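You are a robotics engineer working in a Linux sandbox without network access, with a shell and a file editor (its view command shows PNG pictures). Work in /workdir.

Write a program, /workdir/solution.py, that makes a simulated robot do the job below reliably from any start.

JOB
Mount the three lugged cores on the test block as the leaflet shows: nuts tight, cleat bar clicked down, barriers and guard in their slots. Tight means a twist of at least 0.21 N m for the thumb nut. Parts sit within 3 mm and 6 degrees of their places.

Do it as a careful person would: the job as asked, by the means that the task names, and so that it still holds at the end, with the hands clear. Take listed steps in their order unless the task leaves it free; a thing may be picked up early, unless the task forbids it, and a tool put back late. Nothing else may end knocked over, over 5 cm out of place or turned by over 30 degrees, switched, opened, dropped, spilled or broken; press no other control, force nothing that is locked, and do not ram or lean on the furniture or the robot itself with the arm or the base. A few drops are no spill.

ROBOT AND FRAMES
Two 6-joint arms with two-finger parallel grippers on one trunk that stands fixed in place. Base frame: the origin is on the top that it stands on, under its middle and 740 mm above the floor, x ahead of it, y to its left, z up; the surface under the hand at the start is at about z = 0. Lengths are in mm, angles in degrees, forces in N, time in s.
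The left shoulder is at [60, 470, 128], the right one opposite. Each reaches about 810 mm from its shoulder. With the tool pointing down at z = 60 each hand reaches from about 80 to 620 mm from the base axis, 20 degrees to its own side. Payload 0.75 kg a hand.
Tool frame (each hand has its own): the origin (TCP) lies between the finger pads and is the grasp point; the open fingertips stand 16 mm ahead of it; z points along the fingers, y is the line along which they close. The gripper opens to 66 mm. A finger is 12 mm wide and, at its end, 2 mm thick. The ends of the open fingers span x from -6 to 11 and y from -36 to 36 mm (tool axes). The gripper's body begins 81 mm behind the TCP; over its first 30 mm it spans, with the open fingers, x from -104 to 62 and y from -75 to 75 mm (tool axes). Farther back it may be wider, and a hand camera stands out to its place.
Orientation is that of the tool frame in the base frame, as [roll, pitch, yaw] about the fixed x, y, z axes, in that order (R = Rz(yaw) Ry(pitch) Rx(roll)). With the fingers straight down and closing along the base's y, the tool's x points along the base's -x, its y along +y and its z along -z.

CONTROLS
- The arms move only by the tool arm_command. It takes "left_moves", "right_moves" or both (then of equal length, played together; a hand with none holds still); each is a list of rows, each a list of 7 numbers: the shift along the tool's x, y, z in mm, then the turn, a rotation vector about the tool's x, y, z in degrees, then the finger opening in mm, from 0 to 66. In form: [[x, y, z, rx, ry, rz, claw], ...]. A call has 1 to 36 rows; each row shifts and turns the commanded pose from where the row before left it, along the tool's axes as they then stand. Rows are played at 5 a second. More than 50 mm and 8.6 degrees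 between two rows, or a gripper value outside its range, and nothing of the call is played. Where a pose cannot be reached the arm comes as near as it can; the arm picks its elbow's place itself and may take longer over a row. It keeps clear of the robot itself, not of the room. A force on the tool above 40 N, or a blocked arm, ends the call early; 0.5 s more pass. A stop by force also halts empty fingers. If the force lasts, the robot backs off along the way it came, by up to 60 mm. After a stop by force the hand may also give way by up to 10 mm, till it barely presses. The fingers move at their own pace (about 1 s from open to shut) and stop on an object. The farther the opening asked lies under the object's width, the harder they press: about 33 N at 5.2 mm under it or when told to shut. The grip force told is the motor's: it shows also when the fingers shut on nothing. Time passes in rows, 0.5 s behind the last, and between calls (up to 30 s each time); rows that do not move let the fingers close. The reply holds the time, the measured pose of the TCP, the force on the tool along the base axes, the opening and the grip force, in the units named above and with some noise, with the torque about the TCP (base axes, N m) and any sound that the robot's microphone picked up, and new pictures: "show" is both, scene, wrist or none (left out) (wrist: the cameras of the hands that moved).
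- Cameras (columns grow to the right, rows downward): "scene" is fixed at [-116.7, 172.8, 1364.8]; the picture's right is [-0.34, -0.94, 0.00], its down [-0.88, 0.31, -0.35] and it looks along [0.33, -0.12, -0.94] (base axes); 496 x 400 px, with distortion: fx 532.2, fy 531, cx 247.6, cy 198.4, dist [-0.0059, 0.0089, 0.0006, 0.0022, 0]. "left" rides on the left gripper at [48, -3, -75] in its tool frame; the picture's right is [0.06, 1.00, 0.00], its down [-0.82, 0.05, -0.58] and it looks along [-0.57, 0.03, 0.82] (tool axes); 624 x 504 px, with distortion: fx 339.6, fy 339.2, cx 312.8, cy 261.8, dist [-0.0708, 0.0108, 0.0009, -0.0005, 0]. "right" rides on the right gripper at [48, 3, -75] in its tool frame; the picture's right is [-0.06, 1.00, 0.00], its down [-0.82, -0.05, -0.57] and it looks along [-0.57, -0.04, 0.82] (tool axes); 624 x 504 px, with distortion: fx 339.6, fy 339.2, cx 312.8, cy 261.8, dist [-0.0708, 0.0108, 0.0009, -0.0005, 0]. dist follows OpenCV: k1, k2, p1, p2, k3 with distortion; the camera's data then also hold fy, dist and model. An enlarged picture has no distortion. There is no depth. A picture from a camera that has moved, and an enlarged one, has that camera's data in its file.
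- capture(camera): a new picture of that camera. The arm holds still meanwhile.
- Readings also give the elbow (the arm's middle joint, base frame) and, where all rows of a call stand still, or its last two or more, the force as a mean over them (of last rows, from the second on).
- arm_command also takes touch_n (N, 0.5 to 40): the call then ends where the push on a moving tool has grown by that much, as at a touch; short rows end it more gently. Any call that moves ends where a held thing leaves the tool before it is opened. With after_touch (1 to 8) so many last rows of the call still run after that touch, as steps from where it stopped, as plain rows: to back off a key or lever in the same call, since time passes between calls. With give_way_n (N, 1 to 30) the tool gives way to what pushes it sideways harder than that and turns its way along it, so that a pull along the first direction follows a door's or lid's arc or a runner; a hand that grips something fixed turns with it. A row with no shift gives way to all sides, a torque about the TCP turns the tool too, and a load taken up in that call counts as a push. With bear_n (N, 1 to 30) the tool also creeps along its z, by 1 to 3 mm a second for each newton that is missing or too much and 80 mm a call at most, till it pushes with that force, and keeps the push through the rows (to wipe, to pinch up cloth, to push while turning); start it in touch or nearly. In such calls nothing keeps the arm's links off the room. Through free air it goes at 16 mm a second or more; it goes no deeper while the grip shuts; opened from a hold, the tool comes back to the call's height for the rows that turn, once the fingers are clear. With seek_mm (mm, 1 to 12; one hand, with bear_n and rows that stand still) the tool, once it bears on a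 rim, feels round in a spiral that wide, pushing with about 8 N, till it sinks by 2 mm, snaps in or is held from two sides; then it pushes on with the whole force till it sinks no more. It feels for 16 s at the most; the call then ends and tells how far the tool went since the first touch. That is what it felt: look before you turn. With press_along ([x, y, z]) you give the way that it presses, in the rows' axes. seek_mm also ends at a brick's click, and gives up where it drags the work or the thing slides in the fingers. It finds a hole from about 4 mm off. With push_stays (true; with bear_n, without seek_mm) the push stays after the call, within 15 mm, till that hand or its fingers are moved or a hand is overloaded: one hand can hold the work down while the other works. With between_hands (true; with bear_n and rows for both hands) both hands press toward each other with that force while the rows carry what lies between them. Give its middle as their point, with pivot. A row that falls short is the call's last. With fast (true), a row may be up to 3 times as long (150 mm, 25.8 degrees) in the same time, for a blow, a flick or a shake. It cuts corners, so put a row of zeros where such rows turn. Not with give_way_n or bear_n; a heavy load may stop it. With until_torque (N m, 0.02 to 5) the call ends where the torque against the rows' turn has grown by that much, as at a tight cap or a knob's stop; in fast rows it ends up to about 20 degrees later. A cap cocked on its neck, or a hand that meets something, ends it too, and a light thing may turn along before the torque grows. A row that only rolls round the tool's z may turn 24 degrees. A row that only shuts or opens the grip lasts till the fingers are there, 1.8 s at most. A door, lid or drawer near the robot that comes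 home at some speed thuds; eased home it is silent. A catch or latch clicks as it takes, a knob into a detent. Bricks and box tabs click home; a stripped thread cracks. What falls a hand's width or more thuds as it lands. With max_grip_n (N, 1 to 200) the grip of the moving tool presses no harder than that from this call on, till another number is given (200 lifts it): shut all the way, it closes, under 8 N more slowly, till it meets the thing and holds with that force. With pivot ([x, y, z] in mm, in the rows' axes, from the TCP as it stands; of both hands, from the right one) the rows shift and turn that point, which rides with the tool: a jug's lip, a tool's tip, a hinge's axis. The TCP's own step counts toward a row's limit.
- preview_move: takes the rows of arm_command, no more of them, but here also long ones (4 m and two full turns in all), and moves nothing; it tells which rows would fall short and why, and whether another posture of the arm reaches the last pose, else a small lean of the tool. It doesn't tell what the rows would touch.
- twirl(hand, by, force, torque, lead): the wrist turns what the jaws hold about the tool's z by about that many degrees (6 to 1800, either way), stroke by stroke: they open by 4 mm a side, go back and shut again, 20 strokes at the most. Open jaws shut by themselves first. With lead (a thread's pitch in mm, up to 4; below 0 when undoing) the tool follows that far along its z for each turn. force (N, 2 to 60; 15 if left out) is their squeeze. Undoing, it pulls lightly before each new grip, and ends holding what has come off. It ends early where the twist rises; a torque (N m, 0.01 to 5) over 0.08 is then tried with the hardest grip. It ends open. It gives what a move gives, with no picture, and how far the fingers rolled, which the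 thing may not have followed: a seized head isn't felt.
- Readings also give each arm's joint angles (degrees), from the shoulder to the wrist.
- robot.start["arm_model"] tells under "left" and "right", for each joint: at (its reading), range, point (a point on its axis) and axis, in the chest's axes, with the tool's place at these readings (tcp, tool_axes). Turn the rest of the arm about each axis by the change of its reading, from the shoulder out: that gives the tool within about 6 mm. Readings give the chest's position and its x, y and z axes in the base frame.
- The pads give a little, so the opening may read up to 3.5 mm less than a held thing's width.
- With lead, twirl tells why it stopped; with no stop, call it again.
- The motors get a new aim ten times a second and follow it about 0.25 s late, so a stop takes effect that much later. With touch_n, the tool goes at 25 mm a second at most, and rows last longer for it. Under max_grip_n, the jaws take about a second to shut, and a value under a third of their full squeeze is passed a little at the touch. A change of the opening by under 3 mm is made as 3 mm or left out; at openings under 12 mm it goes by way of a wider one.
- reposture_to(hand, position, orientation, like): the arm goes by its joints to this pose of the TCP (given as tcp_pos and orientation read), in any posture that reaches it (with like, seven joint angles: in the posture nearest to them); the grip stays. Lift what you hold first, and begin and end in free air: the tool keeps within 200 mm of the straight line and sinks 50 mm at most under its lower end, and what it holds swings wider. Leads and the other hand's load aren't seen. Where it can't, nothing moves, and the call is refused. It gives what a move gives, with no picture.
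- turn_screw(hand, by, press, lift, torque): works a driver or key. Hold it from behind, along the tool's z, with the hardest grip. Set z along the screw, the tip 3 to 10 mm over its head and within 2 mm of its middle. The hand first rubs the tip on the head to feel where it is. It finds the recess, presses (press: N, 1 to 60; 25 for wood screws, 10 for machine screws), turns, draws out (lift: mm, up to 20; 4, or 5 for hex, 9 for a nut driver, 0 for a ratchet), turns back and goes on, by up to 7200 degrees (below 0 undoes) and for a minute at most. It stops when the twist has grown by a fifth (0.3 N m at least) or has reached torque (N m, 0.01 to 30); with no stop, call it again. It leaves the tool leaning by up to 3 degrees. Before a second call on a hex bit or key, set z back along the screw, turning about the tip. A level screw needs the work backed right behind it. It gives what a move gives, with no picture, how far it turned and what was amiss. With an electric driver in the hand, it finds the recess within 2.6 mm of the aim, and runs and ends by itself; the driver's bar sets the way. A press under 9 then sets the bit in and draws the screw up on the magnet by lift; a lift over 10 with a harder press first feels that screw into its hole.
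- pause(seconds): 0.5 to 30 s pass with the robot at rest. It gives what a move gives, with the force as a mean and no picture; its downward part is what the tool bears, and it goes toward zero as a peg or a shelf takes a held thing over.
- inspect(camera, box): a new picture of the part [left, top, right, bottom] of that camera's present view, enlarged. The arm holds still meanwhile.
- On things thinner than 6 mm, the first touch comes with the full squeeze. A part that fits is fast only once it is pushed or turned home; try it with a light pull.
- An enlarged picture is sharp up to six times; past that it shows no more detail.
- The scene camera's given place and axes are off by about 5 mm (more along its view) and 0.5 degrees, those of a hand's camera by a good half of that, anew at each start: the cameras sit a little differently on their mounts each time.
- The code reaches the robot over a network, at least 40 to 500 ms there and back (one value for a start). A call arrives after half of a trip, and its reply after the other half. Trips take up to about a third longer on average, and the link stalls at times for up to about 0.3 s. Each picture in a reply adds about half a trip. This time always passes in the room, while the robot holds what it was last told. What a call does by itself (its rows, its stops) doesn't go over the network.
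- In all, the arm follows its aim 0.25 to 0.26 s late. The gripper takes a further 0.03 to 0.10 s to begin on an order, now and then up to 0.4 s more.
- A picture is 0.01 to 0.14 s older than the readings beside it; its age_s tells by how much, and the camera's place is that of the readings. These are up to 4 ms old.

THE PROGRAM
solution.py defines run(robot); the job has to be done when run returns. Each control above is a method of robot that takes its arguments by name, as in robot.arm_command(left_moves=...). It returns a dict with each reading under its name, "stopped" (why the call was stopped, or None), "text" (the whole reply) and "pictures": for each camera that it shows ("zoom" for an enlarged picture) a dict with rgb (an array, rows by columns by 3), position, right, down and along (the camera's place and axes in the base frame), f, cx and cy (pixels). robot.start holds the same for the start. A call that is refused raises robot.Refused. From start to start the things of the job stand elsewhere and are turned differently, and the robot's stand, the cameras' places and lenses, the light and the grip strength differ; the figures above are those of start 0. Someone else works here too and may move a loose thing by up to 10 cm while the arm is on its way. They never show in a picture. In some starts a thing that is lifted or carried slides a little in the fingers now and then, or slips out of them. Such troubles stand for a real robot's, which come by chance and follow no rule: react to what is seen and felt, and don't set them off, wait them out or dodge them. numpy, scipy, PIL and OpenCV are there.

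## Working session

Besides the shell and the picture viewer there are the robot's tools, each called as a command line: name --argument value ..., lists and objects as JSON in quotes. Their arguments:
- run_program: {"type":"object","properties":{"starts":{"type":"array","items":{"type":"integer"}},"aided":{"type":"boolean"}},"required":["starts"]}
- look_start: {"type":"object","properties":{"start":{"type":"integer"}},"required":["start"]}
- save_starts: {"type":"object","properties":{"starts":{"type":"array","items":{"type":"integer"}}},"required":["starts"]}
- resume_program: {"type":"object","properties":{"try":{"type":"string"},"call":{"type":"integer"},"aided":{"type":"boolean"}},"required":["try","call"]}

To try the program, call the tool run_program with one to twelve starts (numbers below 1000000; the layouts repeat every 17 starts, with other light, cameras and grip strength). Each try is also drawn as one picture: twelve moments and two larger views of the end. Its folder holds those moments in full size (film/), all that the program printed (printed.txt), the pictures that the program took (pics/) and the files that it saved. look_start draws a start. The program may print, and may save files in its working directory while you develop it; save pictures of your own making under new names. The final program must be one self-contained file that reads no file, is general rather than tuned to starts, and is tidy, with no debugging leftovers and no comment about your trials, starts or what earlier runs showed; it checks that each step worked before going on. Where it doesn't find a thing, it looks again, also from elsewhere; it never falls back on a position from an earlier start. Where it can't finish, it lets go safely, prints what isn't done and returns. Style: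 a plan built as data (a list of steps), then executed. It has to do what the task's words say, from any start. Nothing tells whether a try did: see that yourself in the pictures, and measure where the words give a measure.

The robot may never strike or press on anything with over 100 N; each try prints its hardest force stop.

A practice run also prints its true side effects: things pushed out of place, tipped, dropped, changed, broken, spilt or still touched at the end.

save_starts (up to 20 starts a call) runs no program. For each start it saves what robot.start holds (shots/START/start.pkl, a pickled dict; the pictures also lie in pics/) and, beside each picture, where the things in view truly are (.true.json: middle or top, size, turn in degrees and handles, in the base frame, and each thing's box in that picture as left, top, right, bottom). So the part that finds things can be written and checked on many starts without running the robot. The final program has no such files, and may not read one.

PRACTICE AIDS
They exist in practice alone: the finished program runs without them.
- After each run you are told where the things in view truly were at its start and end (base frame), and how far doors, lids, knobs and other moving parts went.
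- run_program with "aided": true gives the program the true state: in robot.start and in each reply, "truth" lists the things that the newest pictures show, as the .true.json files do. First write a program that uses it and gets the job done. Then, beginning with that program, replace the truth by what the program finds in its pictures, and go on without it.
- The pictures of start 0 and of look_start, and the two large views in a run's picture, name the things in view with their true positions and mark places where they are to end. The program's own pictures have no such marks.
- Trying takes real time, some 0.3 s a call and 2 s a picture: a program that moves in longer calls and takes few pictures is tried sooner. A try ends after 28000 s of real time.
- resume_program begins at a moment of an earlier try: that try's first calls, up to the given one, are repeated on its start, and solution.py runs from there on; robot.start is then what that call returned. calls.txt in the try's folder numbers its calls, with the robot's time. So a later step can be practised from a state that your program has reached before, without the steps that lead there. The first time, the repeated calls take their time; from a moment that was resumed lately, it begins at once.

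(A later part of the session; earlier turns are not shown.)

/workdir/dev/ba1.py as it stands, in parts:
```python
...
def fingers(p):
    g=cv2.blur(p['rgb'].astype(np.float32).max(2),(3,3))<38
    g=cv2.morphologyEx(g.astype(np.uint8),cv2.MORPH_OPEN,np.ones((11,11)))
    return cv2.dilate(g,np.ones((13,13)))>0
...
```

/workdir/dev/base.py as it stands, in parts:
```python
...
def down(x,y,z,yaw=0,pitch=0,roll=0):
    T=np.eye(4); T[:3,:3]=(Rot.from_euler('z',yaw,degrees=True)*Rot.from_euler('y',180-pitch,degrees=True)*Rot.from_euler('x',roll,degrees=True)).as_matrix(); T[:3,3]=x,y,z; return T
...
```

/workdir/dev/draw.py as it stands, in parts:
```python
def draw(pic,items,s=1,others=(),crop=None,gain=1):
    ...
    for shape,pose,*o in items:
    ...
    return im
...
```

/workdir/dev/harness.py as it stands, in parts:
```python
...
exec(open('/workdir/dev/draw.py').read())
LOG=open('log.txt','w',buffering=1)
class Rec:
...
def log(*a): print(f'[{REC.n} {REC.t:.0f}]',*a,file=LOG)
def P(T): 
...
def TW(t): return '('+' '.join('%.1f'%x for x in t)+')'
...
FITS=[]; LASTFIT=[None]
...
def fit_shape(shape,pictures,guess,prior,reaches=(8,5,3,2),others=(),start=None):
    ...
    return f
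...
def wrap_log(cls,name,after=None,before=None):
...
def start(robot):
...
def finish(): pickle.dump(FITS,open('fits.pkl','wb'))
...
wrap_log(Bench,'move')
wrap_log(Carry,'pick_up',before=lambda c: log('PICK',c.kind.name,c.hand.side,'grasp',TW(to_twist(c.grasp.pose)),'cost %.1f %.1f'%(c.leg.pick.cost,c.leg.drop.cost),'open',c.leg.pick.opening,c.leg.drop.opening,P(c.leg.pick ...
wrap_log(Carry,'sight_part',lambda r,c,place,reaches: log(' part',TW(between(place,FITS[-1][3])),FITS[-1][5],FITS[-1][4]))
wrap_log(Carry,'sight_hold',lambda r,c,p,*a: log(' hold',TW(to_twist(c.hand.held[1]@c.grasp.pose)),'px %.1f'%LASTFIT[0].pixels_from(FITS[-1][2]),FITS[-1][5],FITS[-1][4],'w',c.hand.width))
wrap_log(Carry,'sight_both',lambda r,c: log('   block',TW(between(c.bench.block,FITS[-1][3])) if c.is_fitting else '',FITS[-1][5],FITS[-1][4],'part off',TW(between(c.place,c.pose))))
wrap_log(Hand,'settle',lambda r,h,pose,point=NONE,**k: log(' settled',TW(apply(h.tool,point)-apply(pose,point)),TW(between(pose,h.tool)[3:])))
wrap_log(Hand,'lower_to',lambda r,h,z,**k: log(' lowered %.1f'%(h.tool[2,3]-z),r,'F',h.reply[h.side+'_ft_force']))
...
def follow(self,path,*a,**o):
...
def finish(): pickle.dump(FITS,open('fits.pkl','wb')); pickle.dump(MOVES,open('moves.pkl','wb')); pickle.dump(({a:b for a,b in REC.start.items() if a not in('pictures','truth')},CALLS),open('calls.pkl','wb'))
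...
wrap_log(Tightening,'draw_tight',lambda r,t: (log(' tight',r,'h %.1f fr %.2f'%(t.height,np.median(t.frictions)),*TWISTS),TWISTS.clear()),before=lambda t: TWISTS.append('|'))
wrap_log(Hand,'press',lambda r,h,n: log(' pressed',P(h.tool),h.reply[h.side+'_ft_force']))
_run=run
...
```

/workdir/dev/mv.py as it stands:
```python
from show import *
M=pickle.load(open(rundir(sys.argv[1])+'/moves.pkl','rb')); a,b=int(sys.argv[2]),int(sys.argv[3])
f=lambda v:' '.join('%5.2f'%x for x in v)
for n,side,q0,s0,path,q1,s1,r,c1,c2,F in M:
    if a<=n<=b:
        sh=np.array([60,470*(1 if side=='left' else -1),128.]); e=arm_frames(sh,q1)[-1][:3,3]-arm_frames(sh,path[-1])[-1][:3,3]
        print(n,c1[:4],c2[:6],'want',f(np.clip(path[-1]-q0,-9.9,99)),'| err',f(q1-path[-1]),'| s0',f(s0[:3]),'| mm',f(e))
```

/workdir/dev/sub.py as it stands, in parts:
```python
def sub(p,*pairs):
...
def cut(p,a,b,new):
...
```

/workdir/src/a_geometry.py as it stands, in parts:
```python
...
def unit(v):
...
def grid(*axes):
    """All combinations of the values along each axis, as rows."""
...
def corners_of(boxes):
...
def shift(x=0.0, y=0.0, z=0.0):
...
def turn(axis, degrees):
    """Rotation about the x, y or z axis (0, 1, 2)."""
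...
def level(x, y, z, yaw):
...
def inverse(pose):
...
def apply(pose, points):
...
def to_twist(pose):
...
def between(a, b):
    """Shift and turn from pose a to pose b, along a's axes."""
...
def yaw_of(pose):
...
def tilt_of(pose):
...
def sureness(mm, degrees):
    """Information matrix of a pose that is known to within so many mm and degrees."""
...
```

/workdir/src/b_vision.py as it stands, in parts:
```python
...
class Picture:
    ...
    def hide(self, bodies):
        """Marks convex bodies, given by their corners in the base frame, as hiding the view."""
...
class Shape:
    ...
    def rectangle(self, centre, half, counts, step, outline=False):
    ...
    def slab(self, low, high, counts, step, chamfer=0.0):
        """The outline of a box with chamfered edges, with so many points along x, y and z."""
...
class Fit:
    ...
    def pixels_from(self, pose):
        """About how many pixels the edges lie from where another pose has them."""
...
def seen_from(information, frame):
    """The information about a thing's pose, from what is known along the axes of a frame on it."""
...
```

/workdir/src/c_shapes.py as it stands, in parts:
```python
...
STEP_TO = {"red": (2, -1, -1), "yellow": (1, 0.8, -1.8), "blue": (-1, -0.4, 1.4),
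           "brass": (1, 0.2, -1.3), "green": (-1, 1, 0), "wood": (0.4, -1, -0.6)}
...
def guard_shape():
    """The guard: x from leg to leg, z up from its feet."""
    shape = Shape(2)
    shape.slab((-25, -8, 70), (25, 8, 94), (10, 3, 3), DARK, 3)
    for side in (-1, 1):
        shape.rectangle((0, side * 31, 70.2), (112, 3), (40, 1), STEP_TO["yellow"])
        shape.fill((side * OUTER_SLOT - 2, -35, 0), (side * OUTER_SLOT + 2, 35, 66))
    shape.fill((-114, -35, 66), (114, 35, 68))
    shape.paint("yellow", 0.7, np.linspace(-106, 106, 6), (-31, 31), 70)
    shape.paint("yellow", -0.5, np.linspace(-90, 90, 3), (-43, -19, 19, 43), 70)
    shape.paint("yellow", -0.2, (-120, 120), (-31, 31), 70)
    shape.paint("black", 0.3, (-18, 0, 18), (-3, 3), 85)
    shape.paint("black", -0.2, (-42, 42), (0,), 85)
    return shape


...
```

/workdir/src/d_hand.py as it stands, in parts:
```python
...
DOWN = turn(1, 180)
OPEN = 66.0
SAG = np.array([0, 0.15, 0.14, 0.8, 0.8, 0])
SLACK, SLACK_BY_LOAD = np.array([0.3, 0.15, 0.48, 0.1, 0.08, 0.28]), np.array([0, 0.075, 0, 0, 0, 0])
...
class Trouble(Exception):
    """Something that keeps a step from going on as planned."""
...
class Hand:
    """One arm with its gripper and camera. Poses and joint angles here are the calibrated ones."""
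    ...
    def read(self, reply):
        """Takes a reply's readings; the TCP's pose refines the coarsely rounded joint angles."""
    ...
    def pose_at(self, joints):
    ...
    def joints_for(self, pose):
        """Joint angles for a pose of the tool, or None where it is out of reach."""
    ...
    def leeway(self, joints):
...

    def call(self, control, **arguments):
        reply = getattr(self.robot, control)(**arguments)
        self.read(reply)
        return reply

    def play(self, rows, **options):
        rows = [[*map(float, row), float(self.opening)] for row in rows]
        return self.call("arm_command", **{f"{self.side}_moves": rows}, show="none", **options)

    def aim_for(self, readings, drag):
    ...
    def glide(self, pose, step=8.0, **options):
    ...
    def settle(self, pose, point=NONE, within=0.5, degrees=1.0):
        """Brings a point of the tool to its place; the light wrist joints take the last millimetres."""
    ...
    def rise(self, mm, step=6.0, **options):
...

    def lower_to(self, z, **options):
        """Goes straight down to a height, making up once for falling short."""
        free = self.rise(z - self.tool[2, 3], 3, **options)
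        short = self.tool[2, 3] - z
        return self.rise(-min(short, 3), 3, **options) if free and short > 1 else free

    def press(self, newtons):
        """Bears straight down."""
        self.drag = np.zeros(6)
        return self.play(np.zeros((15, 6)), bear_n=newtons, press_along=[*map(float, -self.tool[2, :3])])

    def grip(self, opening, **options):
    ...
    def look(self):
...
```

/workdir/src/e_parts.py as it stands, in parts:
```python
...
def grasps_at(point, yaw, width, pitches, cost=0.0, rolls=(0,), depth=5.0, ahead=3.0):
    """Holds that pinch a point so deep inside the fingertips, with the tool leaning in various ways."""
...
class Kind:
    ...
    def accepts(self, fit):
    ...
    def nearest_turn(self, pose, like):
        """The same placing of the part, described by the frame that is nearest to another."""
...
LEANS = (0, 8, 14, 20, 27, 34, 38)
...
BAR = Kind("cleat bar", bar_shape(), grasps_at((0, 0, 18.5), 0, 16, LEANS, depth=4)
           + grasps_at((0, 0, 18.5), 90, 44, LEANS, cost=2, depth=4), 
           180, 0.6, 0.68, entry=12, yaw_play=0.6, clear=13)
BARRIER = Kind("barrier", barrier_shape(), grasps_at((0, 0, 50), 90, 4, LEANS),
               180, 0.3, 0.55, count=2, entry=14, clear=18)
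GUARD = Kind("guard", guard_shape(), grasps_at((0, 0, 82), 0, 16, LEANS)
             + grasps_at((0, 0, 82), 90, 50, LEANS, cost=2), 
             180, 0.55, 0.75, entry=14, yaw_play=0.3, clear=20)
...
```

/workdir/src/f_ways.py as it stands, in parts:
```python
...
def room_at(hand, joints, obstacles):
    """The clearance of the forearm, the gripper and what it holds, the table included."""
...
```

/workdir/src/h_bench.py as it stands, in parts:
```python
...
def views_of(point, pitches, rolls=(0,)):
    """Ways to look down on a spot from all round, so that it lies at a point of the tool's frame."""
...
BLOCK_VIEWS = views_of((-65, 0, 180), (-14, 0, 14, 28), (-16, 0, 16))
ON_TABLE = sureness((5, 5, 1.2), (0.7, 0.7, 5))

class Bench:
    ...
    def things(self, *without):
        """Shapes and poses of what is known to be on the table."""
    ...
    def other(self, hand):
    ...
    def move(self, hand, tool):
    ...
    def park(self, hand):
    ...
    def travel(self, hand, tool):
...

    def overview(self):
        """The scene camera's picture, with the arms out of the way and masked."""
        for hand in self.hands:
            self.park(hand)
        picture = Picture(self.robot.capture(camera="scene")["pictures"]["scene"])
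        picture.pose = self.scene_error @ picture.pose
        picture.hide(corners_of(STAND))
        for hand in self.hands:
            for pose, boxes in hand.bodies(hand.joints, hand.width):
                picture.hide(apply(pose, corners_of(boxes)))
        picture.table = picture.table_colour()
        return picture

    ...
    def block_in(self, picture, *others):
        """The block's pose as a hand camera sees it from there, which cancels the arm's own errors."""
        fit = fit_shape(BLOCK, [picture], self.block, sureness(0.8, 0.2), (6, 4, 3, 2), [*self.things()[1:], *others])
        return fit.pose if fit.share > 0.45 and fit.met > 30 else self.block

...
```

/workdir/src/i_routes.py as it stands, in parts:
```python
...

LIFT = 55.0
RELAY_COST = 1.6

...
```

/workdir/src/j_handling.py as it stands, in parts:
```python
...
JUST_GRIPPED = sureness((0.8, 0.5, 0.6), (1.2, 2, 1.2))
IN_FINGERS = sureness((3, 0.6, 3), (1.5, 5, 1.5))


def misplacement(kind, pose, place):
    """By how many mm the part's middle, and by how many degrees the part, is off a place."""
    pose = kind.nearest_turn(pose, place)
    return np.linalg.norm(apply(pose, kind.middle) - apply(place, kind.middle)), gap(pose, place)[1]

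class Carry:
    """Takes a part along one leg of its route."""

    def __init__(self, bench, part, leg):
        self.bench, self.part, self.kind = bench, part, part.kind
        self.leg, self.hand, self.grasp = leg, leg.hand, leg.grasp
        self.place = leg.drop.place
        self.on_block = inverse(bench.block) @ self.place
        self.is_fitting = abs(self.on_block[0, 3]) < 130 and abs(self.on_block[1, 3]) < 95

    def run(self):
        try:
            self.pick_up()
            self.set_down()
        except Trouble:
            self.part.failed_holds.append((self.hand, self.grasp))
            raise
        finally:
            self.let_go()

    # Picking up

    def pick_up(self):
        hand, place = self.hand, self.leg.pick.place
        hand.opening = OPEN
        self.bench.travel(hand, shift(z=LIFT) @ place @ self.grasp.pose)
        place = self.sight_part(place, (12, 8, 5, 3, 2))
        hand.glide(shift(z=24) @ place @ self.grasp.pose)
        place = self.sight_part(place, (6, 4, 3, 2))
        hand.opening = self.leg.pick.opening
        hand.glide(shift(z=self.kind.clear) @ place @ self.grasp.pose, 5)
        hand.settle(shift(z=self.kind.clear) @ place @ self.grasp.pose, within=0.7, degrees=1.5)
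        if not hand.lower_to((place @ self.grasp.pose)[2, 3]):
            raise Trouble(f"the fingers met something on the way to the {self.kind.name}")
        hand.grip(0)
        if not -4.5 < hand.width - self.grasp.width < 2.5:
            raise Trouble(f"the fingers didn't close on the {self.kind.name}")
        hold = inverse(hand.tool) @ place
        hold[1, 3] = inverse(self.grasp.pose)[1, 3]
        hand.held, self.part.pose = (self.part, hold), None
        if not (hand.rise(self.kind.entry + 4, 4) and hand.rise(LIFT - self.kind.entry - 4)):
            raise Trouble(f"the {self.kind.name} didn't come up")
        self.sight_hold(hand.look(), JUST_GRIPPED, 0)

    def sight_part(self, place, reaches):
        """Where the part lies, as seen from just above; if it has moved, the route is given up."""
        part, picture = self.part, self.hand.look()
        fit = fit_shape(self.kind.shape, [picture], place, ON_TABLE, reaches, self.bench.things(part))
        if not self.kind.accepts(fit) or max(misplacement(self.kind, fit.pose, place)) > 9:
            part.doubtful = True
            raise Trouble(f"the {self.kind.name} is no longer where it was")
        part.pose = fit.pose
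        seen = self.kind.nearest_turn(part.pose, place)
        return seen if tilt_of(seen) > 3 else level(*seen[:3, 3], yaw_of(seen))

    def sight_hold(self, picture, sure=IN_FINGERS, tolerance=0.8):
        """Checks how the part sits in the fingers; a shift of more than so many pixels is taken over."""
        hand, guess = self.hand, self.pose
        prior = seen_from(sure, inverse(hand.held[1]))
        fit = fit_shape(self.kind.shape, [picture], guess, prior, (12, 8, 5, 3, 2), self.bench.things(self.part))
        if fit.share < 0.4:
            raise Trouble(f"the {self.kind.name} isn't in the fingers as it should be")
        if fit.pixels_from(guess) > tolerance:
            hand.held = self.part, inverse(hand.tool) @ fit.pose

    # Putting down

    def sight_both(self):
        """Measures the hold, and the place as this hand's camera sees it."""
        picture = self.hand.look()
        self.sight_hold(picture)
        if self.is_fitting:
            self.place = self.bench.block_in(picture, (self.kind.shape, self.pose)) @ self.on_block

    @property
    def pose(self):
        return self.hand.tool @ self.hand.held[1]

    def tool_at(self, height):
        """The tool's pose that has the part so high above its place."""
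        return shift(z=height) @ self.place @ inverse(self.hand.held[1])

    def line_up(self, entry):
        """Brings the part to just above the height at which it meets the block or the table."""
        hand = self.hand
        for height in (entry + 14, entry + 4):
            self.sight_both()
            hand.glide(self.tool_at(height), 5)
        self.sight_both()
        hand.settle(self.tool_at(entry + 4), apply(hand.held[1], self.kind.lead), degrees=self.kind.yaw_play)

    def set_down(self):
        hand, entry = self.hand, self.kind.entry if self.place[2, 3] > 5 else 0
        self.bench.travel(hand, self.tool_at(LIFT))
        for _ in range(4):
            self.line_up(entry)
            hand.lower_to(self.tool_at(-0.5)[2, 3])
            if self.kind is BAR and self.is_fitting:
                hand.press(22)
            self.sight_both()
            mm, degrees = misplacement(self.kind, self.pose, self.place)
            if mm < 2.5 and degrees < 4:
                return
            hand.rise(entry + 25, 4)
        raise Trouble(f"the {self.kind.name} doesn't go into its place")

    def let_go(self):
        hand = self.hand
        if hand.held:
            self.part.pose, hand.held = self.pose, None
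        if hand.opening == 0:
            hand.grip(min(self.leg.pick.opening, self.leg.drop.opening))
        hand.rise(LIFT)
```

```bash
cd /workdir
cat > /tmp/e.py <<'E'
exec(open('/workdir/dev/sub.py').read())
sub('src/c_shapes.py',
'''    shape.slab((-25, -8, 70), (25, 8, 94), (10, 3, 3), DARK, 3)
    for side in (-1, 1):
        shape.rectangle((0, side * 31, 70.2), (112, 3), (40, 1), STEP_TO["yellow"])
''','''    shape.slab((-25, -8, 70), (25, 8, 94), (16, 10, 8), DARK, 3)
    for side in (-1, 1):
        shape.rectangle((0, side * 31, 70.2), (112, 3), (20, 0), STEP_TO["yellow"])
''')
sub('src/e_parts.py',
'''grasps_at((0, 0, 50), 90, 4, LEANS),
               180, 0.3, 0.55, count=2, entry=14, clear=18)''','''grasps_at((0, 0, 42), 90, 4, LEANS, depth=9),
               180, 0.3, 0.55, count=2, entry=14, clear=30)''')
sub('src/d_hand.py',
'''        return self.call("arm_command", **{f"{self.side}_moves": rows}, show="none", **options)
''','''        width = self.width
        reply = self.robot.arm_command(**{f"{self.side}_moves": rows}, show="none", **options)
        self.read(reply)
        if self.held and self.opening == 0 and (self.width < 1.2 or self.width < width - 6):
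            part, self.held, self.drag = self.held[0], None, np.zeros(6)
            raise Trouble(f"the {part.kind.name} slipped out of the fingers")
        return reply
''',
'''    def call(self, control, **arguments):
        reply = getattr(self.robot, control)(**arguments)
        self.read(reply)
        return reply

''','',
'''    def press(self, newtons):
        """Bears straight down."""
        self.drag = np.zeros(6)
        return self.play(np.zeros((15, 6)), bear_n=newtons, press_along=[*map(float, -self.tool[2, :3])])
''','''    def press(self, newtons, **options):
        """Bears straight down."""
        self.drag = np.zeros(6)
        return self.play(np.zeros((15, 6)), bear_n=newtons, press_along=[*map(float, -self.tool[2, :3])], **options)
''')
sub('src/h_bench.py',
'''ON_TABLE = ''','''SIDE_VIEWS = views_of((-65, 0, 190), (-32, -22, 56, 66))
ON_TABLE = ''',
'''    def overview(self):''','''    def view_beside(self, holder, point):
        """The other hand's picture of what a hand holds, seen along its pinch as nearly as can be."""
        hand, bodies = self.other(holder), holder.bodies(holder.joints, holder.width)
        obstacles, options = self.obstacles(also=bodies), []
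        for view in SIDE_VIEWS:
            tool = shift(*point) @ view.pose
            joints = hand.joints_for(tool)
            if joints is not None and hand.leeway(joints) > 4 and room_at(hand, joints, obstacles) > 30:
                sight = unit(point - (tool @ hand.eye)[:3, 3])
                near = unit(point - hand.shoulder) @ sight
                options.append((abs(sight @ holder.tool[:3, 1]) + 0.5 * near, tool))
        if not options:
            return None
        hand.opening = OPEN
        self.move(hand, max(options, key=lambda option: option[0])[1])
        picture = hand.look()
        self.park(hand)
        for pose, boxes in bodies:
            picture.hide(apply(pose, corners_of(boxes)))
        return picture

    def overview(self):''',
'''fit.share > 0.45 and fit.met > 30 else''','''fit.share > 0.45 and fit.met > 12 else''')
cut('src/j_handling.py','class Carry:',None,'''class Carry:
    """Takes a part along one leg of its route.

    The hand's own camera follows how the part sits in the fingers. Where that isn't enough, the
    other hand's camera measures the part against the block, and the difference is kept as a bias.
    """

    def __init__(self, bench, part, leg):
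        self.bench, self.part, self.kind = bench, part, part.kind
        self.leg, self.hand, self.grasp = leg, leg.hand, leg.grasp
        self.place = self.on_block = None
        self.bias = np.eye(4)

    def run(self):
        try:
            self.pick_up()
            self.set_down(self.leg.drop.place)
        except Trouble:
            self.part.failed_holds.append((self.hand, self.grasp))
            self.put_back()
            raise
        finally:
            self.let_go()

    @property
    def hold(self):
        return self.hand.held[1] @ self.bias

    @property
    def pose(self):
        return self.hand.tool @ self.hold

    # Picking up

    def pick_up(self):
        hand, place, clear = self.hand, self.leg.pick.place, self.kind.clear
        hand.opening = OPEN
        self.bench.travel(hand, shift(z=LIFT) @ place @ self.grasp.pose)
        place = self.sight_part(place, (12, 8, 5, 3, 2))
        hand.glide(shift(z=clear + 8) @ place @ self.grasp.pose)
        place = self.sight_part(place, (6, 4, 3, 2))
        hand.opening = self.leg.pick.opening
        hand.glide(shift(z=clear) @ place @ self.grasp.pose, 5)
        hand.settle(shift(z=clear) @ place @ self.grasp.pose, within=0.7, degrees=1.5)
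        if not hand.lower_to((place @ self.grasp.pose)[2, 3]):
            raise Trouble(f"the fingers met something on the way to the {self.kind.name}")
        hand.grip(0)
        if not -4.5 < hand.width - self.grasp.width < 2.5 or hand.width < 1.2:
            self.part.doubtful = True
            raise Trouble(f"the fingers didn't close on the {self.kind.name}")
        hold = inverse(hand.tool) @ place
        hold[1, 3] = inverse(self.grasp.pose)[1, 3]
        hand.held, self.part.pose = (self.part, hold), None
        if not (hand.rise(self.kind.entry + 4, 4) and hand.rise(LIFT - self.kind.entry - 4)):
            raise Trouble(f"the {self.kind.name} didn't come up")
        self.sight_hold(hand.look(), JUST_GRIPPED, 0)

    def sight_part(self, place, reaches):
        """Where the part lies, as seen from just above; if it has moved, the route is given up."""
        part, picture = self.part, self.hand.look()
        fit = fit_shape(self.kind.shape, [picture], place, ON_TABLE, reaches, self.bench.things(part))
        if not self.kind.accepts(fit) or max(misplacement(self.kind, fit.pose, place)) > 9:
            part.doubtful = True
            raise Trouble(f"the {self.kind.name} is no longer where it was")
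        part.pose = fit.pose
        seen = self.kind.nearest_turn(part.pose, place)
        return seen if tilt_of(seen) > 3 else level(*seen[:3, 3], yaw_of(seen))

    # Looking at what is held

    def sight_hold(self, picture, sure=IN_FINGERS, tolerance=0.8):
        """Checks how the part sits in the fingers; a shift of more than so many pixels is taken over."""
        hand, hold = self.hand, self.hand.held[1]
        guess, prior, others = hand.tool @ hold, seen_from(sure, inverse(hold)), self.bench.things(self.part)
        fit = fit_shape(self.kind.shape, [picture], guess, prior, (12, 8, 5, 3, 2), others)
        if fit.share < 0.6:
            prior = seen_from(SLID, inverse(hold))
            fits = [fit_shape(self.kind.shape, [picture], guess, prior, (10, 6, 3, 2), others, hand.tool @ slide @ hold)
                    for slide in SLIDES]
            fit = max(fit, *fits, key=lambda fit: fit.met * fit.share)
        if fit.share < 0.4:
            raise Trouble(f"the {self.kind.name} isn't in the fingers as it should be")
        if fit.pixels_from(guess) > tolerance:
            hand.held = self.part, inverse(hand.tool) @ fit.pose

    def sight_both(self):
        """Measures the hold, and the place as this hand's camera sees it."""
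        picture = self.hand.look()
        self.sight_hold(picture)
        if self.on_block is not None:
            self.place = self.bench.block_in(picture, (self.kind.shape, self.pose)) @ self.on_block

    def sight_from_aside(self):
        picture = self.bench.view_beside(self.hand, apply(self.pose, self.kind.middle))
        if picture is None:
            return
        guess = self.pose
        if self.on_block is not None:
            block = self.bench.block_in(picture, (self.kind.shape, guess))
            guess = block @ self.on_block @ inverse(self.place) @ guess
        fit = fit_shape(self.kind.shape, [picture], guess, seen_from(FROM_ASIDE, inverse(self.hold)),
                        (14, 10, 6, 4, 3, 2), self.bench.things(self.part))
        if self.kind.accepts(fit):
            self.bias = self.bias @ inverse(guess) @ fit.pose

    # Putting down

    def tool_at(self, height):
        """The tool's pose that has the part so high above its place."""
        return shift(z=height) @ self.place @ inverse(self.hold)

    def set_down(self, place):
        hand, on_block = self.hand, inverse(self.bench.block) @ place
        self.place, self.on_block = place, on_block if np.all(abs(on_block[:2, 3]) < (130, 95)) else None
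        entry = self.kind.entry if place[2, 3] > 5 else 0
        self.bench.travel(hand, self.tool_at(LIFT))
        self.sight_both()
        for attempt in range(6):
            hand.glide(self.tool_at(entry + 14), 5)
            self.sight_both()
            if entry and (self.kind is GUARD or self.kind is BARRIER and attempt):
                self.sight_from_aside()
            if self.go_in(entry):
                return
            hand.rise(self.tool_at(entry + 22)[2, 3] - hand.tool[2, 3], 4)
        raise Trouble(f"the {self.kind.name} doesn't go into its place")

    def go_in(self, entry):
        """Lines the part up just above where it meets the block, and lowers it; tells if it is home."""
        hand = self.hand
        hand.glide(self.tool_at(entry + 4), 5)
        self.sight_both()
        hand.settle(self.tool_at(entry + 3), apply(self.hold, self.kind.lead), degrees=self.kind.yaw_play)
        if entry > 5:
            hand.rise(self.tool_at(entry - 6)[2, 3] - hand.tool[2, 3], 3)
            if hand.tool[2, 3] > self.tool_at(entry - 2.5)[2, 3]:
                return False
        hand.lower_to(self.tool_at(-0.5)[2, 3])
        if self.kind is BAR and entry and not self.click_down():
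            return False
        self.sight_both()
        mm, degrees = misplacement(self.kind, self.pose, self.place)
        return mm < 2.5 and degrees < 4

    def click_down(self):
        """Presses ever harder, until the catches are heard to take."""
        return any("snap" in self.hand.press(newtons)["text"] for newtons in (18, 22, 26, 30, 30))

    def put_back(self):
        """Brings a part that is still held to where it came from, or else down onto what is under it."""
        try:
            if self.hand.held:
                self.set_down(self.leg.pick.place)
        except Trouble:
            if self.hand.held:
                self.part.doubtful = True
                self.hand.rise(-self.pose[2, 3], 3, touch_n=12)

    def let_go(self):
        hand = self.hand
        if hand.held:
            self.part.pose, hand.held = self.pose, None
        if hand.opening == 0:
            hand.grip(min(self.leg.pick.opening, self.leg.drop.opening))
        hand.back_off()


''')
sub('src/j_handling.py','''IN_FINGERS = sureness((3, 0.6, 3), (1.5, 5, 1.5))
''','''IN_FINGERS = sureness((3, 0.6, 3), (1.5, 5, 1.5))
SLID = sureness((10, 0.6, 10), (2, 25, 2))
FROM_ASIDE = sureness((2.5, 1.2, 1.2), (0.5, 6, 0.5))
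SLIDES = [shift(x, 0, z + 10) @ turn(1, pitch) @ shift(z=-10)
          for x, z, pitch in grid((-9, -4, 0, 4, 9), (0, 5), (-30, -18, -8, 0, 8, 18, 30))]
''')
sub('src/d_hand.py','''    def lower_to(self''','''    def back_off(self):
        """Goes straight up until the fingers are clear of all parts, as far as the arm reaches."""
        for mm in range(int(np.clip(135 - self.tool[2, 3], 0, LIFT)), 0, -10):
            if self.joints_for(shift(z=mm) @ self.tool) is not None:
                return self.rise(mm)

    def lower_to(self''','OPEN = 66.0\n','OPEN, LIFT = 66.0, 55.0\n')
sub('src/i_routes.py','LIFT = 55.0\n','')
sub('src/d_hand.py','''        """Goes straight up until the fingers are clear of all parts, as far as the arm reaches."""
        for mm in range(int(np.clip(135 - self.tool[2, 3], 0, LIFT)), 0, -10):
''','''        """Goes straight up, by less than usual where the arm doesn't reach that high."""
        for mm in np.arange(LIFT, 0, -10):
''')
sub('src/j_tighten.py','hand.rise(LIFT)','hand.back_off()')
sub('dev/harness.py',"P(c.leg.pick.place),'->',P(c.place)","P(c.leg.pick.place),'->',P(c.leg.drop.place)","if c.is_fitting else","if c.on_block is not None else",
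"lambda r,h,n: log(' pressed'","lambda r,h,n,**k: log(' pressed',n",
"wrap_log(Hand,'settle'","""wrap_log(Carry,'sight_from_aside',lambda r,c: log(' ASIDE bias',TW(to_twist(c.bias)),FITS[-1][1],FITS[-1][5],FITS[-1][4],'block',TW(between(c.bench.block,FITS[-2][3])),FITS[-2][5],FITS[-2][4],'pic',FITS[-1][0]))
wrap_log(Carry,'go_in',lambda r,c,e: log(' GO_IN',r,TW(between(c.place,c.pose)),'F',c.hand.reply[c.hand.side+'_ft_force']))
wrap_log(Hand,'settle'""")
E
python3 /tmp/e.py; cat > solution.py <<'E'
exec(open('/workdir/dev/harness.py').read())
_r=run
def run(robot): _r(robot,'023_start8/state_6.pkl')
E
grep "STATE 6" runs/023_start*/log.txt
```

```text
runs/023_start1/log.txt:[468 1371] STATE 6
runs/023_start8/log.txt:[461 1356] STATE 6
```

resume_program --try "023_start8" --call 461

```text
start 8: the program crashed; ended at 1364 s after 2 calls; force stops 0; side effects: none; picture: runs/024_start8/film.png
truly, at the start (base frame, mm): lugged core middle [370.0, 201.0, 9.0], turned -75.0 degrees; lugged core middle [332.0, 270.0, 9.0], turned -95.0 degrees; lugged core middle [207.0, 412.0, 9.0], turned 133.0 degrees; phase barrier middle [286.0, -214.0, 42.0], turned -110.0 degrees; phase barrier middle [266.0, -270.0, 42.0], turned -110.0 degrees; terminal guard middle [495.0, 391.0, 47.0], turned 74.0 degrees; thumb nut middle [204.0, -11.0, 9.0], turned 15.0 degrees; thumb nut middle [162.0, -244.0, 9.0], turned -93.0 degrees; thumb nut middle [172.0, -149.0, 9.0], turned 83.0 degrees; cleat bar middle [481.0, -97.0, 12.0], turned 71.0 degrees; slotted plywood holder middle [276.0, -242.0, 13.0], turned -110.0 degrees; leaflet middle [665.0, -6.0, 133.0], turned -89.0 degrees
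truly, at the end (base frame, mm): lugged core middle [306.0, -1.0, 41.0], turned -90.0 degrees; lugged core middle [306.0, -76.0, 41.0], turned -90.0 degrees; lugged core middle [306.0, 74.0, 41.0], turned -90.0 degrees; phase barrier middle [286.0, -214.0, 42.0], turned -110.0 degrees; phase barrier middle [266.0, -270.0, 42.0], turned -110.0 degrees; terminal guard middle [495.0, 391.0, 47.0], turned 74.0 degrees; thumb nut middle [370.0, 75.0, 45.0], turned -11.0 degrees; thumb nut middle [370.0, -75.0, 45.0], turned -115.0 degrees; thumb nut middle [370.0, 0.0, 45.0], turned -23.0 degrees; cleat bar middle [481.0, -97.0, 12.0], turned 71.0 degrees; slotted plywood holder middle [276.0, -242.0, 13.0], turned -110.0 degrees
Traceback (most recent call last):
  File "solution.py", line 3, in run
    def run(robot): _r(robot,'023_start8/state_6.pkl')
                    ~~^^^^^^^^^^^^^^^^^^^^^^^^^^^^^^^^
  File "<string>", line 120, in run
  File "<string>", line 98, in f
  File "/workdir/src/k_job.py", line 89, in carry_out
    return mount(bench, step)
  File "<string>", line 98, in f
  File "/workdir/src/k_job.py", line 46, in mount
    bench.take_stock(step.kind)
    ~~~~~~~~~~~~~~~~^^^^^^^^^^^
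  File "/workdir/src/h_bench.py", line 243, in take_stock
    scene = self.overview()
  File "<string>", line 53, in f
  File "<string>", line 64, in _sv
FileNotFoundError: [Errno 2] No such file or directory: 'p/s463.pkl'
```

```bash
cd /workdir; sed -i "s/^LOG=open('log.txt','w',buffering=1)/LOG=open('log.txt','w',buffering=1); os.makedirs('p',exist_ok=True)/" dev/harness.py; cat > dev/lg.sh <<'E'
#!/bin/bash
# lg.sh RUN_START [from-regex] : condensed log
d=$(ls -d /workdir/runs/${1/_/*_start} | tail -1)
sed -n "/${2:-.}/,\$p" $d/log.txt | grep -v " cal \| spot\| hold \| block (\| part (\|settled\|lowered\|STATE" | sed "s/, 'press_along': \[[^]]*\]//; s/the commanded pose is now the measured one.*//" | cut -c1-${W:-190}
E
chmod +x dev/lg.sh
```

```text
(no output)
```

resume_program --try "023_start8" --call 461

```text
start 8: the program ran to its end; ended at 1772 s after 215 calls; force stops 0; side effects: none; picture: runs/025_start8/film.png
truly, at the start (base frame, mm): lugged core middle [370.0, 201.0, 9.0], turned -75.0 degrees; lugged core middle [332.0, 270.0, 9.0], turned -95.0 degrees; lugged core middle [207.0, 412.0, 9.0], turned 133.0 degrees; phase barrier middle [286.0, -214.0, 42.0], turned -110.0 degrees; phase barrier middle [266.0, -270.0, 42.0], turned -110.0 degrees; terminal guard middle [495.0, 391.0, 47.0], turned 74.0 degrees; thumb nut middle [204.0, -11.0, 9.0], turned 15.0 degrees; thumb nut middle [162.0, -244.0, 9.0], turned -93.0 degrees; thumb nut middle [172.0, -149.0, 9.0], turned 83.0 degrees; cleat bar middle [481.0, -97.0, 12.0], turned 71.0 degrees; slotted plywood holder middle [276.0, -242.0, 13.0], turned -110.0 degrees; leaflet middle [665.0, -6.0, 133.0], turned -89.0 degrees
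truly, at the end (base frame, mm): lugged core middle [306.0, -1.0, 41.0], turned -90.0 degrees; lugged core middle [306.0, -76.0, 41.0], turned -90.0 degrees; lugged core middle [306.0, 74.0, 41.0], turned -90.0 degrees; phase barrier middle [371.0, 38.0, 42.0], turned 90.0 degrees; phase barrier middle [370.0, -37.0, 42.0], turned -90.0 degrees; terminal guard middle [370.0, 0.0, 59.0], turned -90.0 degrees; thumb nut middle [370.0, 75.0, 45.0], turned -11.0 degrees; thumb nut middle [370.0, -75.0, 45.0], turned -115.0 degrees; thumb nut middle [370.0, 0.0, 45.0], turned -23.0 degrees; cleat bar middle [265.0, 0.0, 63.0], turned 90.0 degrees; leaflet middle [665.0, -6.0, 133.0], turned -89.0 degrees; slotted plywood holder middle [275.0, -242.0, 13.0], turned -111.0 degrees
```

```bash
cd /workdir; dev/lg.sh 025_8 | head -70
```

```text
[461 0] STEP cleat bar clicked down
[463 1363] PICK cleat bar right grasp (3.0 0.0 30.5 0.0 180.0 0.0) cost 0.2 0.1 open 38 38 (482.7 -97.1 0.9 | 70.9 t0.2) -> (267.8 1.0 50.0 | 89.8 t0.0) 
[486 1406]  pressed 18 (268.1 4.8 80.6 | 46.7 t179.3) [-0.3, 0.6, 20.8]
[487 1409]  pressed 22 (268.2 4.8 80.6 | 46.6 t179.0) [-1.0, -2.4, 24.6]
[488 1413]   arm_command right {'bear_n': 26} 15  heard: snap F [-0.7, -1.7, 29.7] T [-0.65, 0.46, 0.04] w 15.0
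[488 1413]  pressed 26 (268.1 4.1 79.7 | 43.8 t178.9) [-0.7, -1.7, 29.7]
[489 1413]  GO_IN True (-0.0 -0.0 0.3 -0.1 0.2 -0.1) F [-0.7, -1.7, 29.7]
[493 1421]  CHECK cleat bar (0.0 0.0 0.5 0.0 -0.1 -0.1) 94 122
[493 1421] STEP barrier between red and yellow
[495 1427] PICK barrier right grasp (0.0 4.6 48.1 119.8 -119.8 14.7) cost 0.3 1.8 open 26 12 (287.4 -211.8 12.4 | -110.7 t0.8) -> (373.0 38.1 12.0 | 89.8 t0.0) 
[521 1473]  GO_IN False (4.1 -1.8 14.5 -0.7 -1.1 0.1) F [11.3, 22.5, 2.4]
[538 1502]  GO_IN False (3.9 -0.5 12.9 -0.4 -1.3 -0.1) F [11.6, 20.8, 2.3]
[548 1523]  GO_IN False (1.1 -0.5 15.3 -0.5 -0.7 0.2) F [11.2, 21.2, 0.7]
[559 1543]  GO_IN True (0.1 -0.5 -0.8 -0.1 -0.3 -0.1) F [1.1, 3.4, 5.6]
[563 1550]  CHECK barrier (-0.6 1.0 0.3 0.1 0.2 -0.1) 54 58
[563 1550] STEP barrier between yellow and blue
[566 1561] PICK barrier right grasp (0.0 3.0 49.0 -127.3 127.3 0.0) cost 0.1 1.3 open 26 12 (266.5 -268.0 12.4 | -110.9 t0.8) -> (372.6 -36.9 12.0 | -90.2 t0.0) 
[590 1602]  GO_IN False (-3.5 1.9 14.1 0.2 0.5 -0.1) F [3.5, 2.1, 9.2]
[605 1630]  GO_IN False (-0.6 0.0 12.1 -0.4 0.6 -0.1) F [5.4, 7.6, 12.4]
[617 1652]  GO_IN True (0.8 -0.9 0.7 0.1 -0.2 -0.1) F [1.1, 2.3, 3.2]
[621 1660]  CHECK barrier (0.1 -0.9 0.8 -0.5 -0.7 -0.1) 42 57
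[621 1660] STEP guard in its slots
[623 1666] PICK guard left grasp (1.4 0.0 93.3 0.0 172.0 0.0) cost 0.3 0.3 open 38 38 (496.8 391.7 1.3 | 73.8 t0.4) -> (372.8 0.6 12.0 | -90.2 t0.0) 
[651 1722]  GO_IN False (4.9 -0.6 14.3 0.1 -0.8 -1.0) F [8.6, -12.2, 10.2]
[660 1740]  GO_IN False (-0.4 1.1 12.2 0.5 -0.2 -0.0) F [10.5, -16.6, 1.9]
[672 1762]  GO_IN True (-0.4 -0.4 -0.2 -0.0 -0.3 0.1) F [-8.9, 11.0, -1.6]
[676 1771]  CHECK guard (-0.2 0.3 0.1 0.1 -0.1 0.0) 124 124
[676 1771] FINISHED
```

```bash
cd /workdir; sed -i 's/\\| block (\\|/\\|    block (\\|/' dev/lg.sh; grep "ASIDE" runs/025_start8/log.txt | cut -c1-200; sed -n '/^\[495/,/^\[538/p' runs/025_start8/log.txt | cut -c1-150; cd dev; python3 mv.py 025_8 509 538 | cut -c1-190
```

```text
[527 1488]  ASIDE bias (-0.4 1.2 -1.3 0.7 0.1 0.0) barrier 27 29 block (0.8 0.6 0.8 0.2 -0.1 0.1) 205 247 pic 526
[544 1517]  ASIDE bias (-0.6 1.2 -0.8 1.0 0.1 0.0) barrier 28 29 block (0.7 0.5 0.7 0.2 -0.1 0.1) 207 247 pic 543
[554 1537]  ASIDE bias (-0.7 1.5 -1.5 1.2 0.1 0.1) barrier 27 29 block (0.7 0.6 0.8 0.2 -0.0 0.1) 202 243 pic 553
[596 1618]  ASIDE bias (0.8 -0.4 0.1 0.5 -0.0 0.0) barrier 30 31 block (0.6 1.2 0.8 0.1 0.0 0.1) 162 181 pic 595
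[611 1645]  ASIDE bias (1.2 0.1 0.2 0.8 -0.0 0.0) barrier 28 28 block (0.1 0.8 0.2 0.1 0.0 0.1) 148 158 pic 610
[640 1707]  ASIDE bias (-0.3 0.0 -0.1 0.1 -0.3 -0.0) guard 99 99 block (-0.6 0.3 0.2 0.1 -0.1 -0.1) 85 85 pic 639
[657 1736]  ASIDE bias (-2.1 -0.4 -0.0 0.3 0.4 0.2) guard 96 96 block (-0.1 0.2 0.0 0.0 -0.1 -0.1) 65 65 pic 656
[666 1755]  ASIDE bias (-1.3 -0.4 -1.3 0.4 0.6 0.2) guard 98 98 block (-0.3 0.3 0.3 0.0 -0.1 -0.1) 65 65 pic 665
[495 1427] PICK barrier right grasp (0.0 4.6 48.1 119.8 -119.8 14.7) cost 0.3 1.8 open 26 12 (287.4 -211.8 12.4 | -110.7 t0.8) -> (373.0 38.1 12.0 | 8
[497 1432]  part (-0.2 0.3 0.5 -0.0 -0.0 0.1) 39 50
[499 1434]  part (0.4 -0.3 0.4 -0.0 -0.1 0.0) 53 58
[500 1436]  settled (0.2 0.5 -1.0) (0.1 0.3 -0.3)
[501 1439]  lowered -1.5 True F [0.9, 0.9, 3.6]
[505 1445]  hold (-2.0 0.1 -2.7 0.0 0.6 0.1) px 0.3 45 54 w 2.9
[508 1455]  hold (-2.0 0.1 -2.7 0.0 0.6 0.1) px 0.2 49 54 w 2.9
[508 1455]    block (0.3 0.6 0.5 -0.0 -0.1 0.0) 164 182 part off (1.8 0.1 56.3 -0.4 -0.9 -0.3)
[510 1458]  hold (-2.0 0.1 -2.7 0.0 0.6 0.1) px 0.2 34 38 w 2.9
[510 1458]    block (0.2 0.5 0.3 0.0 -0.1 0.1) 137 146 part off (-1.6 0.8 35.9 0.0 -0.0 0.0)
[512 1461]  hold (-2.0 0.1 -2.7 0.0 0.6 0.1) px 0.2 33 38 w 2.9
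[512 1461]    block (0.2 0.6 0.3 -0.0 -0.1 -0.0) 121 133 part off (-0.3 0.6 14.7 0.2 0.1 0.3)
[520 1471]  settled (-0.3 0.8 3.4) (0.0 0.1 -0.1)
[521 1473]  GO_IN False (4.1 -1.8 14.5 -0.7 -1.1 0.1) F [11.3, 22.5, 2.4]
[524 1477]  hold (-2.0 0.1 -2.7 0.0 0.6 0.1) px 0.1 50 54 w 2.9
[524 1477]    block (0.3 0.6 0.4 0.0 -0.1 0.0) 126 139 part off (-0.9 -0.1 24.9 0.4 0.1 -0.3)
[527 1488]  ASIDE bias (-0.4 1.2 -1.3 0.7 0.1 0.0) barrier 27 29 block (0.8 0.6 0.8 0.2 -0.1 0.1) 205 247 pic 526
[529 1490]  hold (-2.0 0.1 -2.7 0.0 0.6 0.1) px 0.2 33 38 w 2.9
[529 1490]    block (-0.2 0.4 0.6 -0.1 -0.1 0.0) 129 140 part off (-1.0 -1.8 18.1 -0.3 0.1 -0.1)
[537 1500]  settled (-0.4 1.0 4.9) (0.6 0.0 0.3)
[538 1502]  GO_IN False (3.9 -0.5 12.9 -0.4 -1.3 -0.1) F [11.6, 20.8, 2.3]
509 glid set_do want -0.08 -0.34  6.02 -0.02 -4.64  0.56 | err  0.02 -0.58 -0.36  0.00  0.92 -0.25 | s0 -1.00  1.00 -1.00 | mm -0.95 -1.40  7.73
511 glid go_in want  0.01  0.38  2.71 -0.07 -3.02  0.68 | err -0.08 -0.00  0.58  0.24 -0.49 -0.22 | s0 -1.00 -0.39  1.00 | mm -0.20 -0.23 -3.26
513 sett f want  0.00  0.00  0.00 -0.11 -0.11  0.36 | err -0.01  0.19 -0.01  0.11  0.20  0.05 | s0 -0.80  1.00  1.00 | mm -0.61 -0.63 -2.02
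514 glid settle want  0.06 -0.19 -0.38 -0.22  0.19 -0.09 | err -0.06  0.03 -0.01 -0.26 -0.11 -0.01 | s0 -0.76  0.78  1.00 | mm  1.47 -0.38 -0.06
515 sett f want  0.00  0.00  0.00  0.40  0.09 -0.05 | err  0.00 -0.10 -0.49 -0.01 -0.08  0.04 | s0 -0.76 -1.00 -0.97 | mm  0.92  1.71  3.81
516 glid settle want  0.06  0.07  0.50 -0.14  0.09  0.01 | err -0.09 -0.12 -0.33  0.21  0.10 -0.21 | s0 -0.76 -0.88  0.04 | mm  0.56  0.60  2.98
517 glid settle want  0.09  0.12  0.33 -0.21 -0.10  0.21 | err  0.01  0.20  0.31 -0.06 -0.08  0.08 | s0 -0.65 -0.82  1.00 | mm -0.32 -0.88 -3.74
518 glid settle want -0.01 -0.20 -0.31  0.06  0.08 -0.08 | err  0.07  0.21 -0.19 -0.06  0.23 -0.01 | s0  0.98  0.77  0.36 | mm -0.57 -0.04 -1.15
519 sett f want  0.00  0.00  0.00 -0.11 -0.12  0.05 | err -0.00 -0.01 -0.51  0.13  0.30 -0.27 | s0  0.77 -1.00 -0.60 | mm -0.08  0.74  2.70
520 sett f want  0.00  0.00  0.00 -0.12  0.18  0.16 | err  0.01 -0.01 -0.29  0.12  0.14 -0.15 | s0  0.77 -0.99  0.45 | mm -0.23  0.69  1.66
521 glid rise want  0.00 -0.05  2.46 -0.05 -2.36  0.50 | err -0.01 -0.50 -0.19 -0.07 -0.51  0.09 | s0  0.73 -0.98  1.00 | mm  1.60  2.45  6.51
522 glid rise want  0.00  0.39 -4.86  0.08  4.37 -0.93 | err  0.03  0.11 -0.02 -0.25  0.09 -0.05 | s0  0.77 -0.43  1.00 | mm  0.36 -0.52 -0.87
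523 glid set_do want -0.10  0.05  1.13  0.35 -0.10  0.14 | err -0.13  0.20  0.13  0.22 -0.01  0.17 | s0  0.67  0.88 -1.00 | mm  0.29 -0.83 -3.01
525 move f want -9.90 28.64 -6.95 -9.90 -9.90 66.00 | err -0.13  0.31 -0.32  0.46 -0.01 -0.74 | s0  1.00 -1.00  1.00 | mm  1.36 -0.33 -1.02
527 move f want 34.19 -9.90  7.15 30.52 34.58 -9.90 | err  0.51  0.19  0.14 -0.29 -0.21  0.60 | s0 -1.00  1.00 -1.00 | mm  0.72  0.97 -1.43
528 glid go_in want  0.33 -0.78  2.75 -0.94 -2.60  0.56 | err -0.10  0.21 -0.42 -0.18  0.22 -0.05 | s0 -0.56  0.76  1.00 | mm  1.61 -0.46  0.21
530 sett f want  0.00  0.00  0.00  0.50 -0.01 -0.07 | err -0.02 -0.17  0.40 -0.09 -0.23  0.23 | s0  1.00 -1.00  1.00 | mm  0.23 -0.56 -0.29
531 sett f want  0.00  0.00  0.00  0.12 -0.09 -0.18 | err  0.02  0.01 -0.07 -0.12  0.34  0.18 | s0  1.00 -0.80  0.16 | mm -0.23 -0.93  0.24
532 sett f want  0.00  0.00  0.00  0.07 -0.27 -0.17 | err  0.02 -0.22  0.46  0.14 -0.76  0.10 | s0  0.94 -0.81  0.30 | mm -0.04  1.54 -0.10
533 sett f want  0.00  0.00  0.00 -0.20  0.42 -0.00 | err  0.01 -0.05 -0.01  0.04  0.69 -0.29 | s0  0.86 -0.56 -0.65 | mm -1.28 -1.95  0.25
534 sett f want  0.00  0.00  0.00 -0.08 -0.66  0.30 | err  0.01 -0.05  0.03 -0.10 -0.23 -0.02 | s0  0.82 -0.50 -0.63 | mm  0.52  0.57  0.50
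535 sett f want  0.00  0.00  0.00  0.07  0.22  0.04 | err  0.01 -0.02 -0.00 -0.07 -0.21 -0.04 | s0  0.78 -0.44 -0.70 | mm  0.46  0.59  0.32
536 sett f want  0.00  0.00  0.00  0.05  0.22  0.05 | err  0.00 -0.10  0.39 -0.03  0.08  0.08 | s0  0.75 -0.42 -0.70 | mm -0.59 -1.35 -1.19
537 sett f want  0.00  0.00  0.00  0.02 -0.41 -0.01 | err  0.01 -0.02 -0.80  0.18  0.62 -0.01 | s0  0.75 -0.31 -1.00 | mm -0.39  0.78  4.30
538 glid rise want  0.00 -0.00  2.66 -0.07 -2.59  0.57 | err  0.06 -0.20 -0.47 -0.05 -0.14  0.10 | s0  0.71 -0.29  0.66 | mm  0.64  2.32  4.88
```

```bash
cd /workdir; tail -3 runs/025_start8/calls.txt | cut -c1-300; cat > solution.py <<'E'
exec(open('/workdir/dev/harness.py').read())
def run(robot):
    robot=start(robot); h=Hand(robot,'right')
    goal=np.array([55.,52,40,0,80,20])
    h.follow(list(np.linspace(h.joints,goal,25)[1:]))
    log('at',h.joints,h.tool[:3,3])
    def test(name,rowsets):
        log(name)
        for rows in rowsets:
            q=h.readings.copy(); h.play(rows); log('   ',TW(np.sum(rows,0)*10),'dq',h.readings-q)
    Z6=np.zeros(6)
    test('zero',[[Z6,Z6]]*4)
    test('tiny roll x36',[[np.r_[0,0,0,0,0,0.04]]*35+[Z6]]*3)
    test('tiny z x36',[[np.r_[0,0,-0.04,0,0,0]]*35+[Z6]]*3)
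    test('zero',[[Z6,Z6]]*2)
    def wrist(j,d):
        q=h.readings; e=np.zeros(6); e[j]=d; return [between(h.pose_at(q),h.pose_at(q+e)),Z6]
    test('q6',[wrist(5,d) for d in (1,-1)*3])
    test('q5',[wrist(4,d) for d in (.4,-.4)*4])
    test('q4',[wrist(3,d) for d in (.5,-.5)*4])
    test('q5 slow',[[wrist(4,d)[0]/6]*6+[Z6] for d in (.4,-.4)*4])
    finish()
E
```

```text
674 1768.1 s arm_command
675 1771.2 s arm_command
676 1771.6 s capture
```

run_program --starts '[8]' --aided true

```text
start 8: the program ran to its end; ended at 108 s after 43 calls; force stops 0; side effects: none; picture: runs/026_start8/film.png
truly, at the start (base frame, mm): lugged core middle [370.0, 201.0, 9.0], turned -75.0 degrees; lugged core middle [332.0, 270.0, 9.0], turned -95.0 degrees; lugged core middle [207.0, 412.0, 9.0], turned 133.0 degrees; phase barrier middle [286.0, -214.0, 42.0], turned -110.0 degrees; phase barrier middle [266.0, -270.0, 42.0], turned -110.0 degrees; terminal guard middle [495.0, 391.0, 47.0], turned 74.0 degrees; thumb nut middle [204.0, -11.0, 9.0], turned 15.0 degrees; thumb nut middle [162.0, -244.0, 9.0], turned -93.0 degrees; thumb nut middle [172.0, -149.0, 9.0], turned 83.0 degrees; cleat bar middle [481.0, -97.0, 12.0], turned 71.0 degrees; slotted plywood holder middle [276.0, -242.0, 13.0], turned -110.0 degrees; leaflet middle [665.0, -6.0, 133.0], turned -89.0 degrees
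truly, at the end (base frame, mm): lugged core middle [370.0, 201.0, 9.0], turned -75.0 degrees; lugged core middle [332.0, 270.0, 9.0], turned -95.0 degrees; lugged core middle [207.0, 412.0, 9.0], turned 133.0 degrees; phase barrier middle [286.0, -214.0, 42.0], turned -110.0 degrees; phase barrier middle [266.0, -270.0, 42.0], turned -110.0 degrees; terminal guard middle [495.0, 391.0, 47.0], turned 74.0 degrees; thumb nut middle [204.0, -11.0, 9.0], turned 15.0 degrees; thumb nut middle [162.0, -244.0, 9.0], turned -93.0 degrees; thumb nut middle [172.0, -149.0, 9.0], turned 83.0 degrees; cleat bar middle [481.0, -97.0, 12.0], turned 71.0 degrees; leaflet middle [665.0, -6.0, 133.0], turned -89.0 degrees; slotted plywood holder middle [276.0, -242.0, 13.0], turned -110.0 degrees
```

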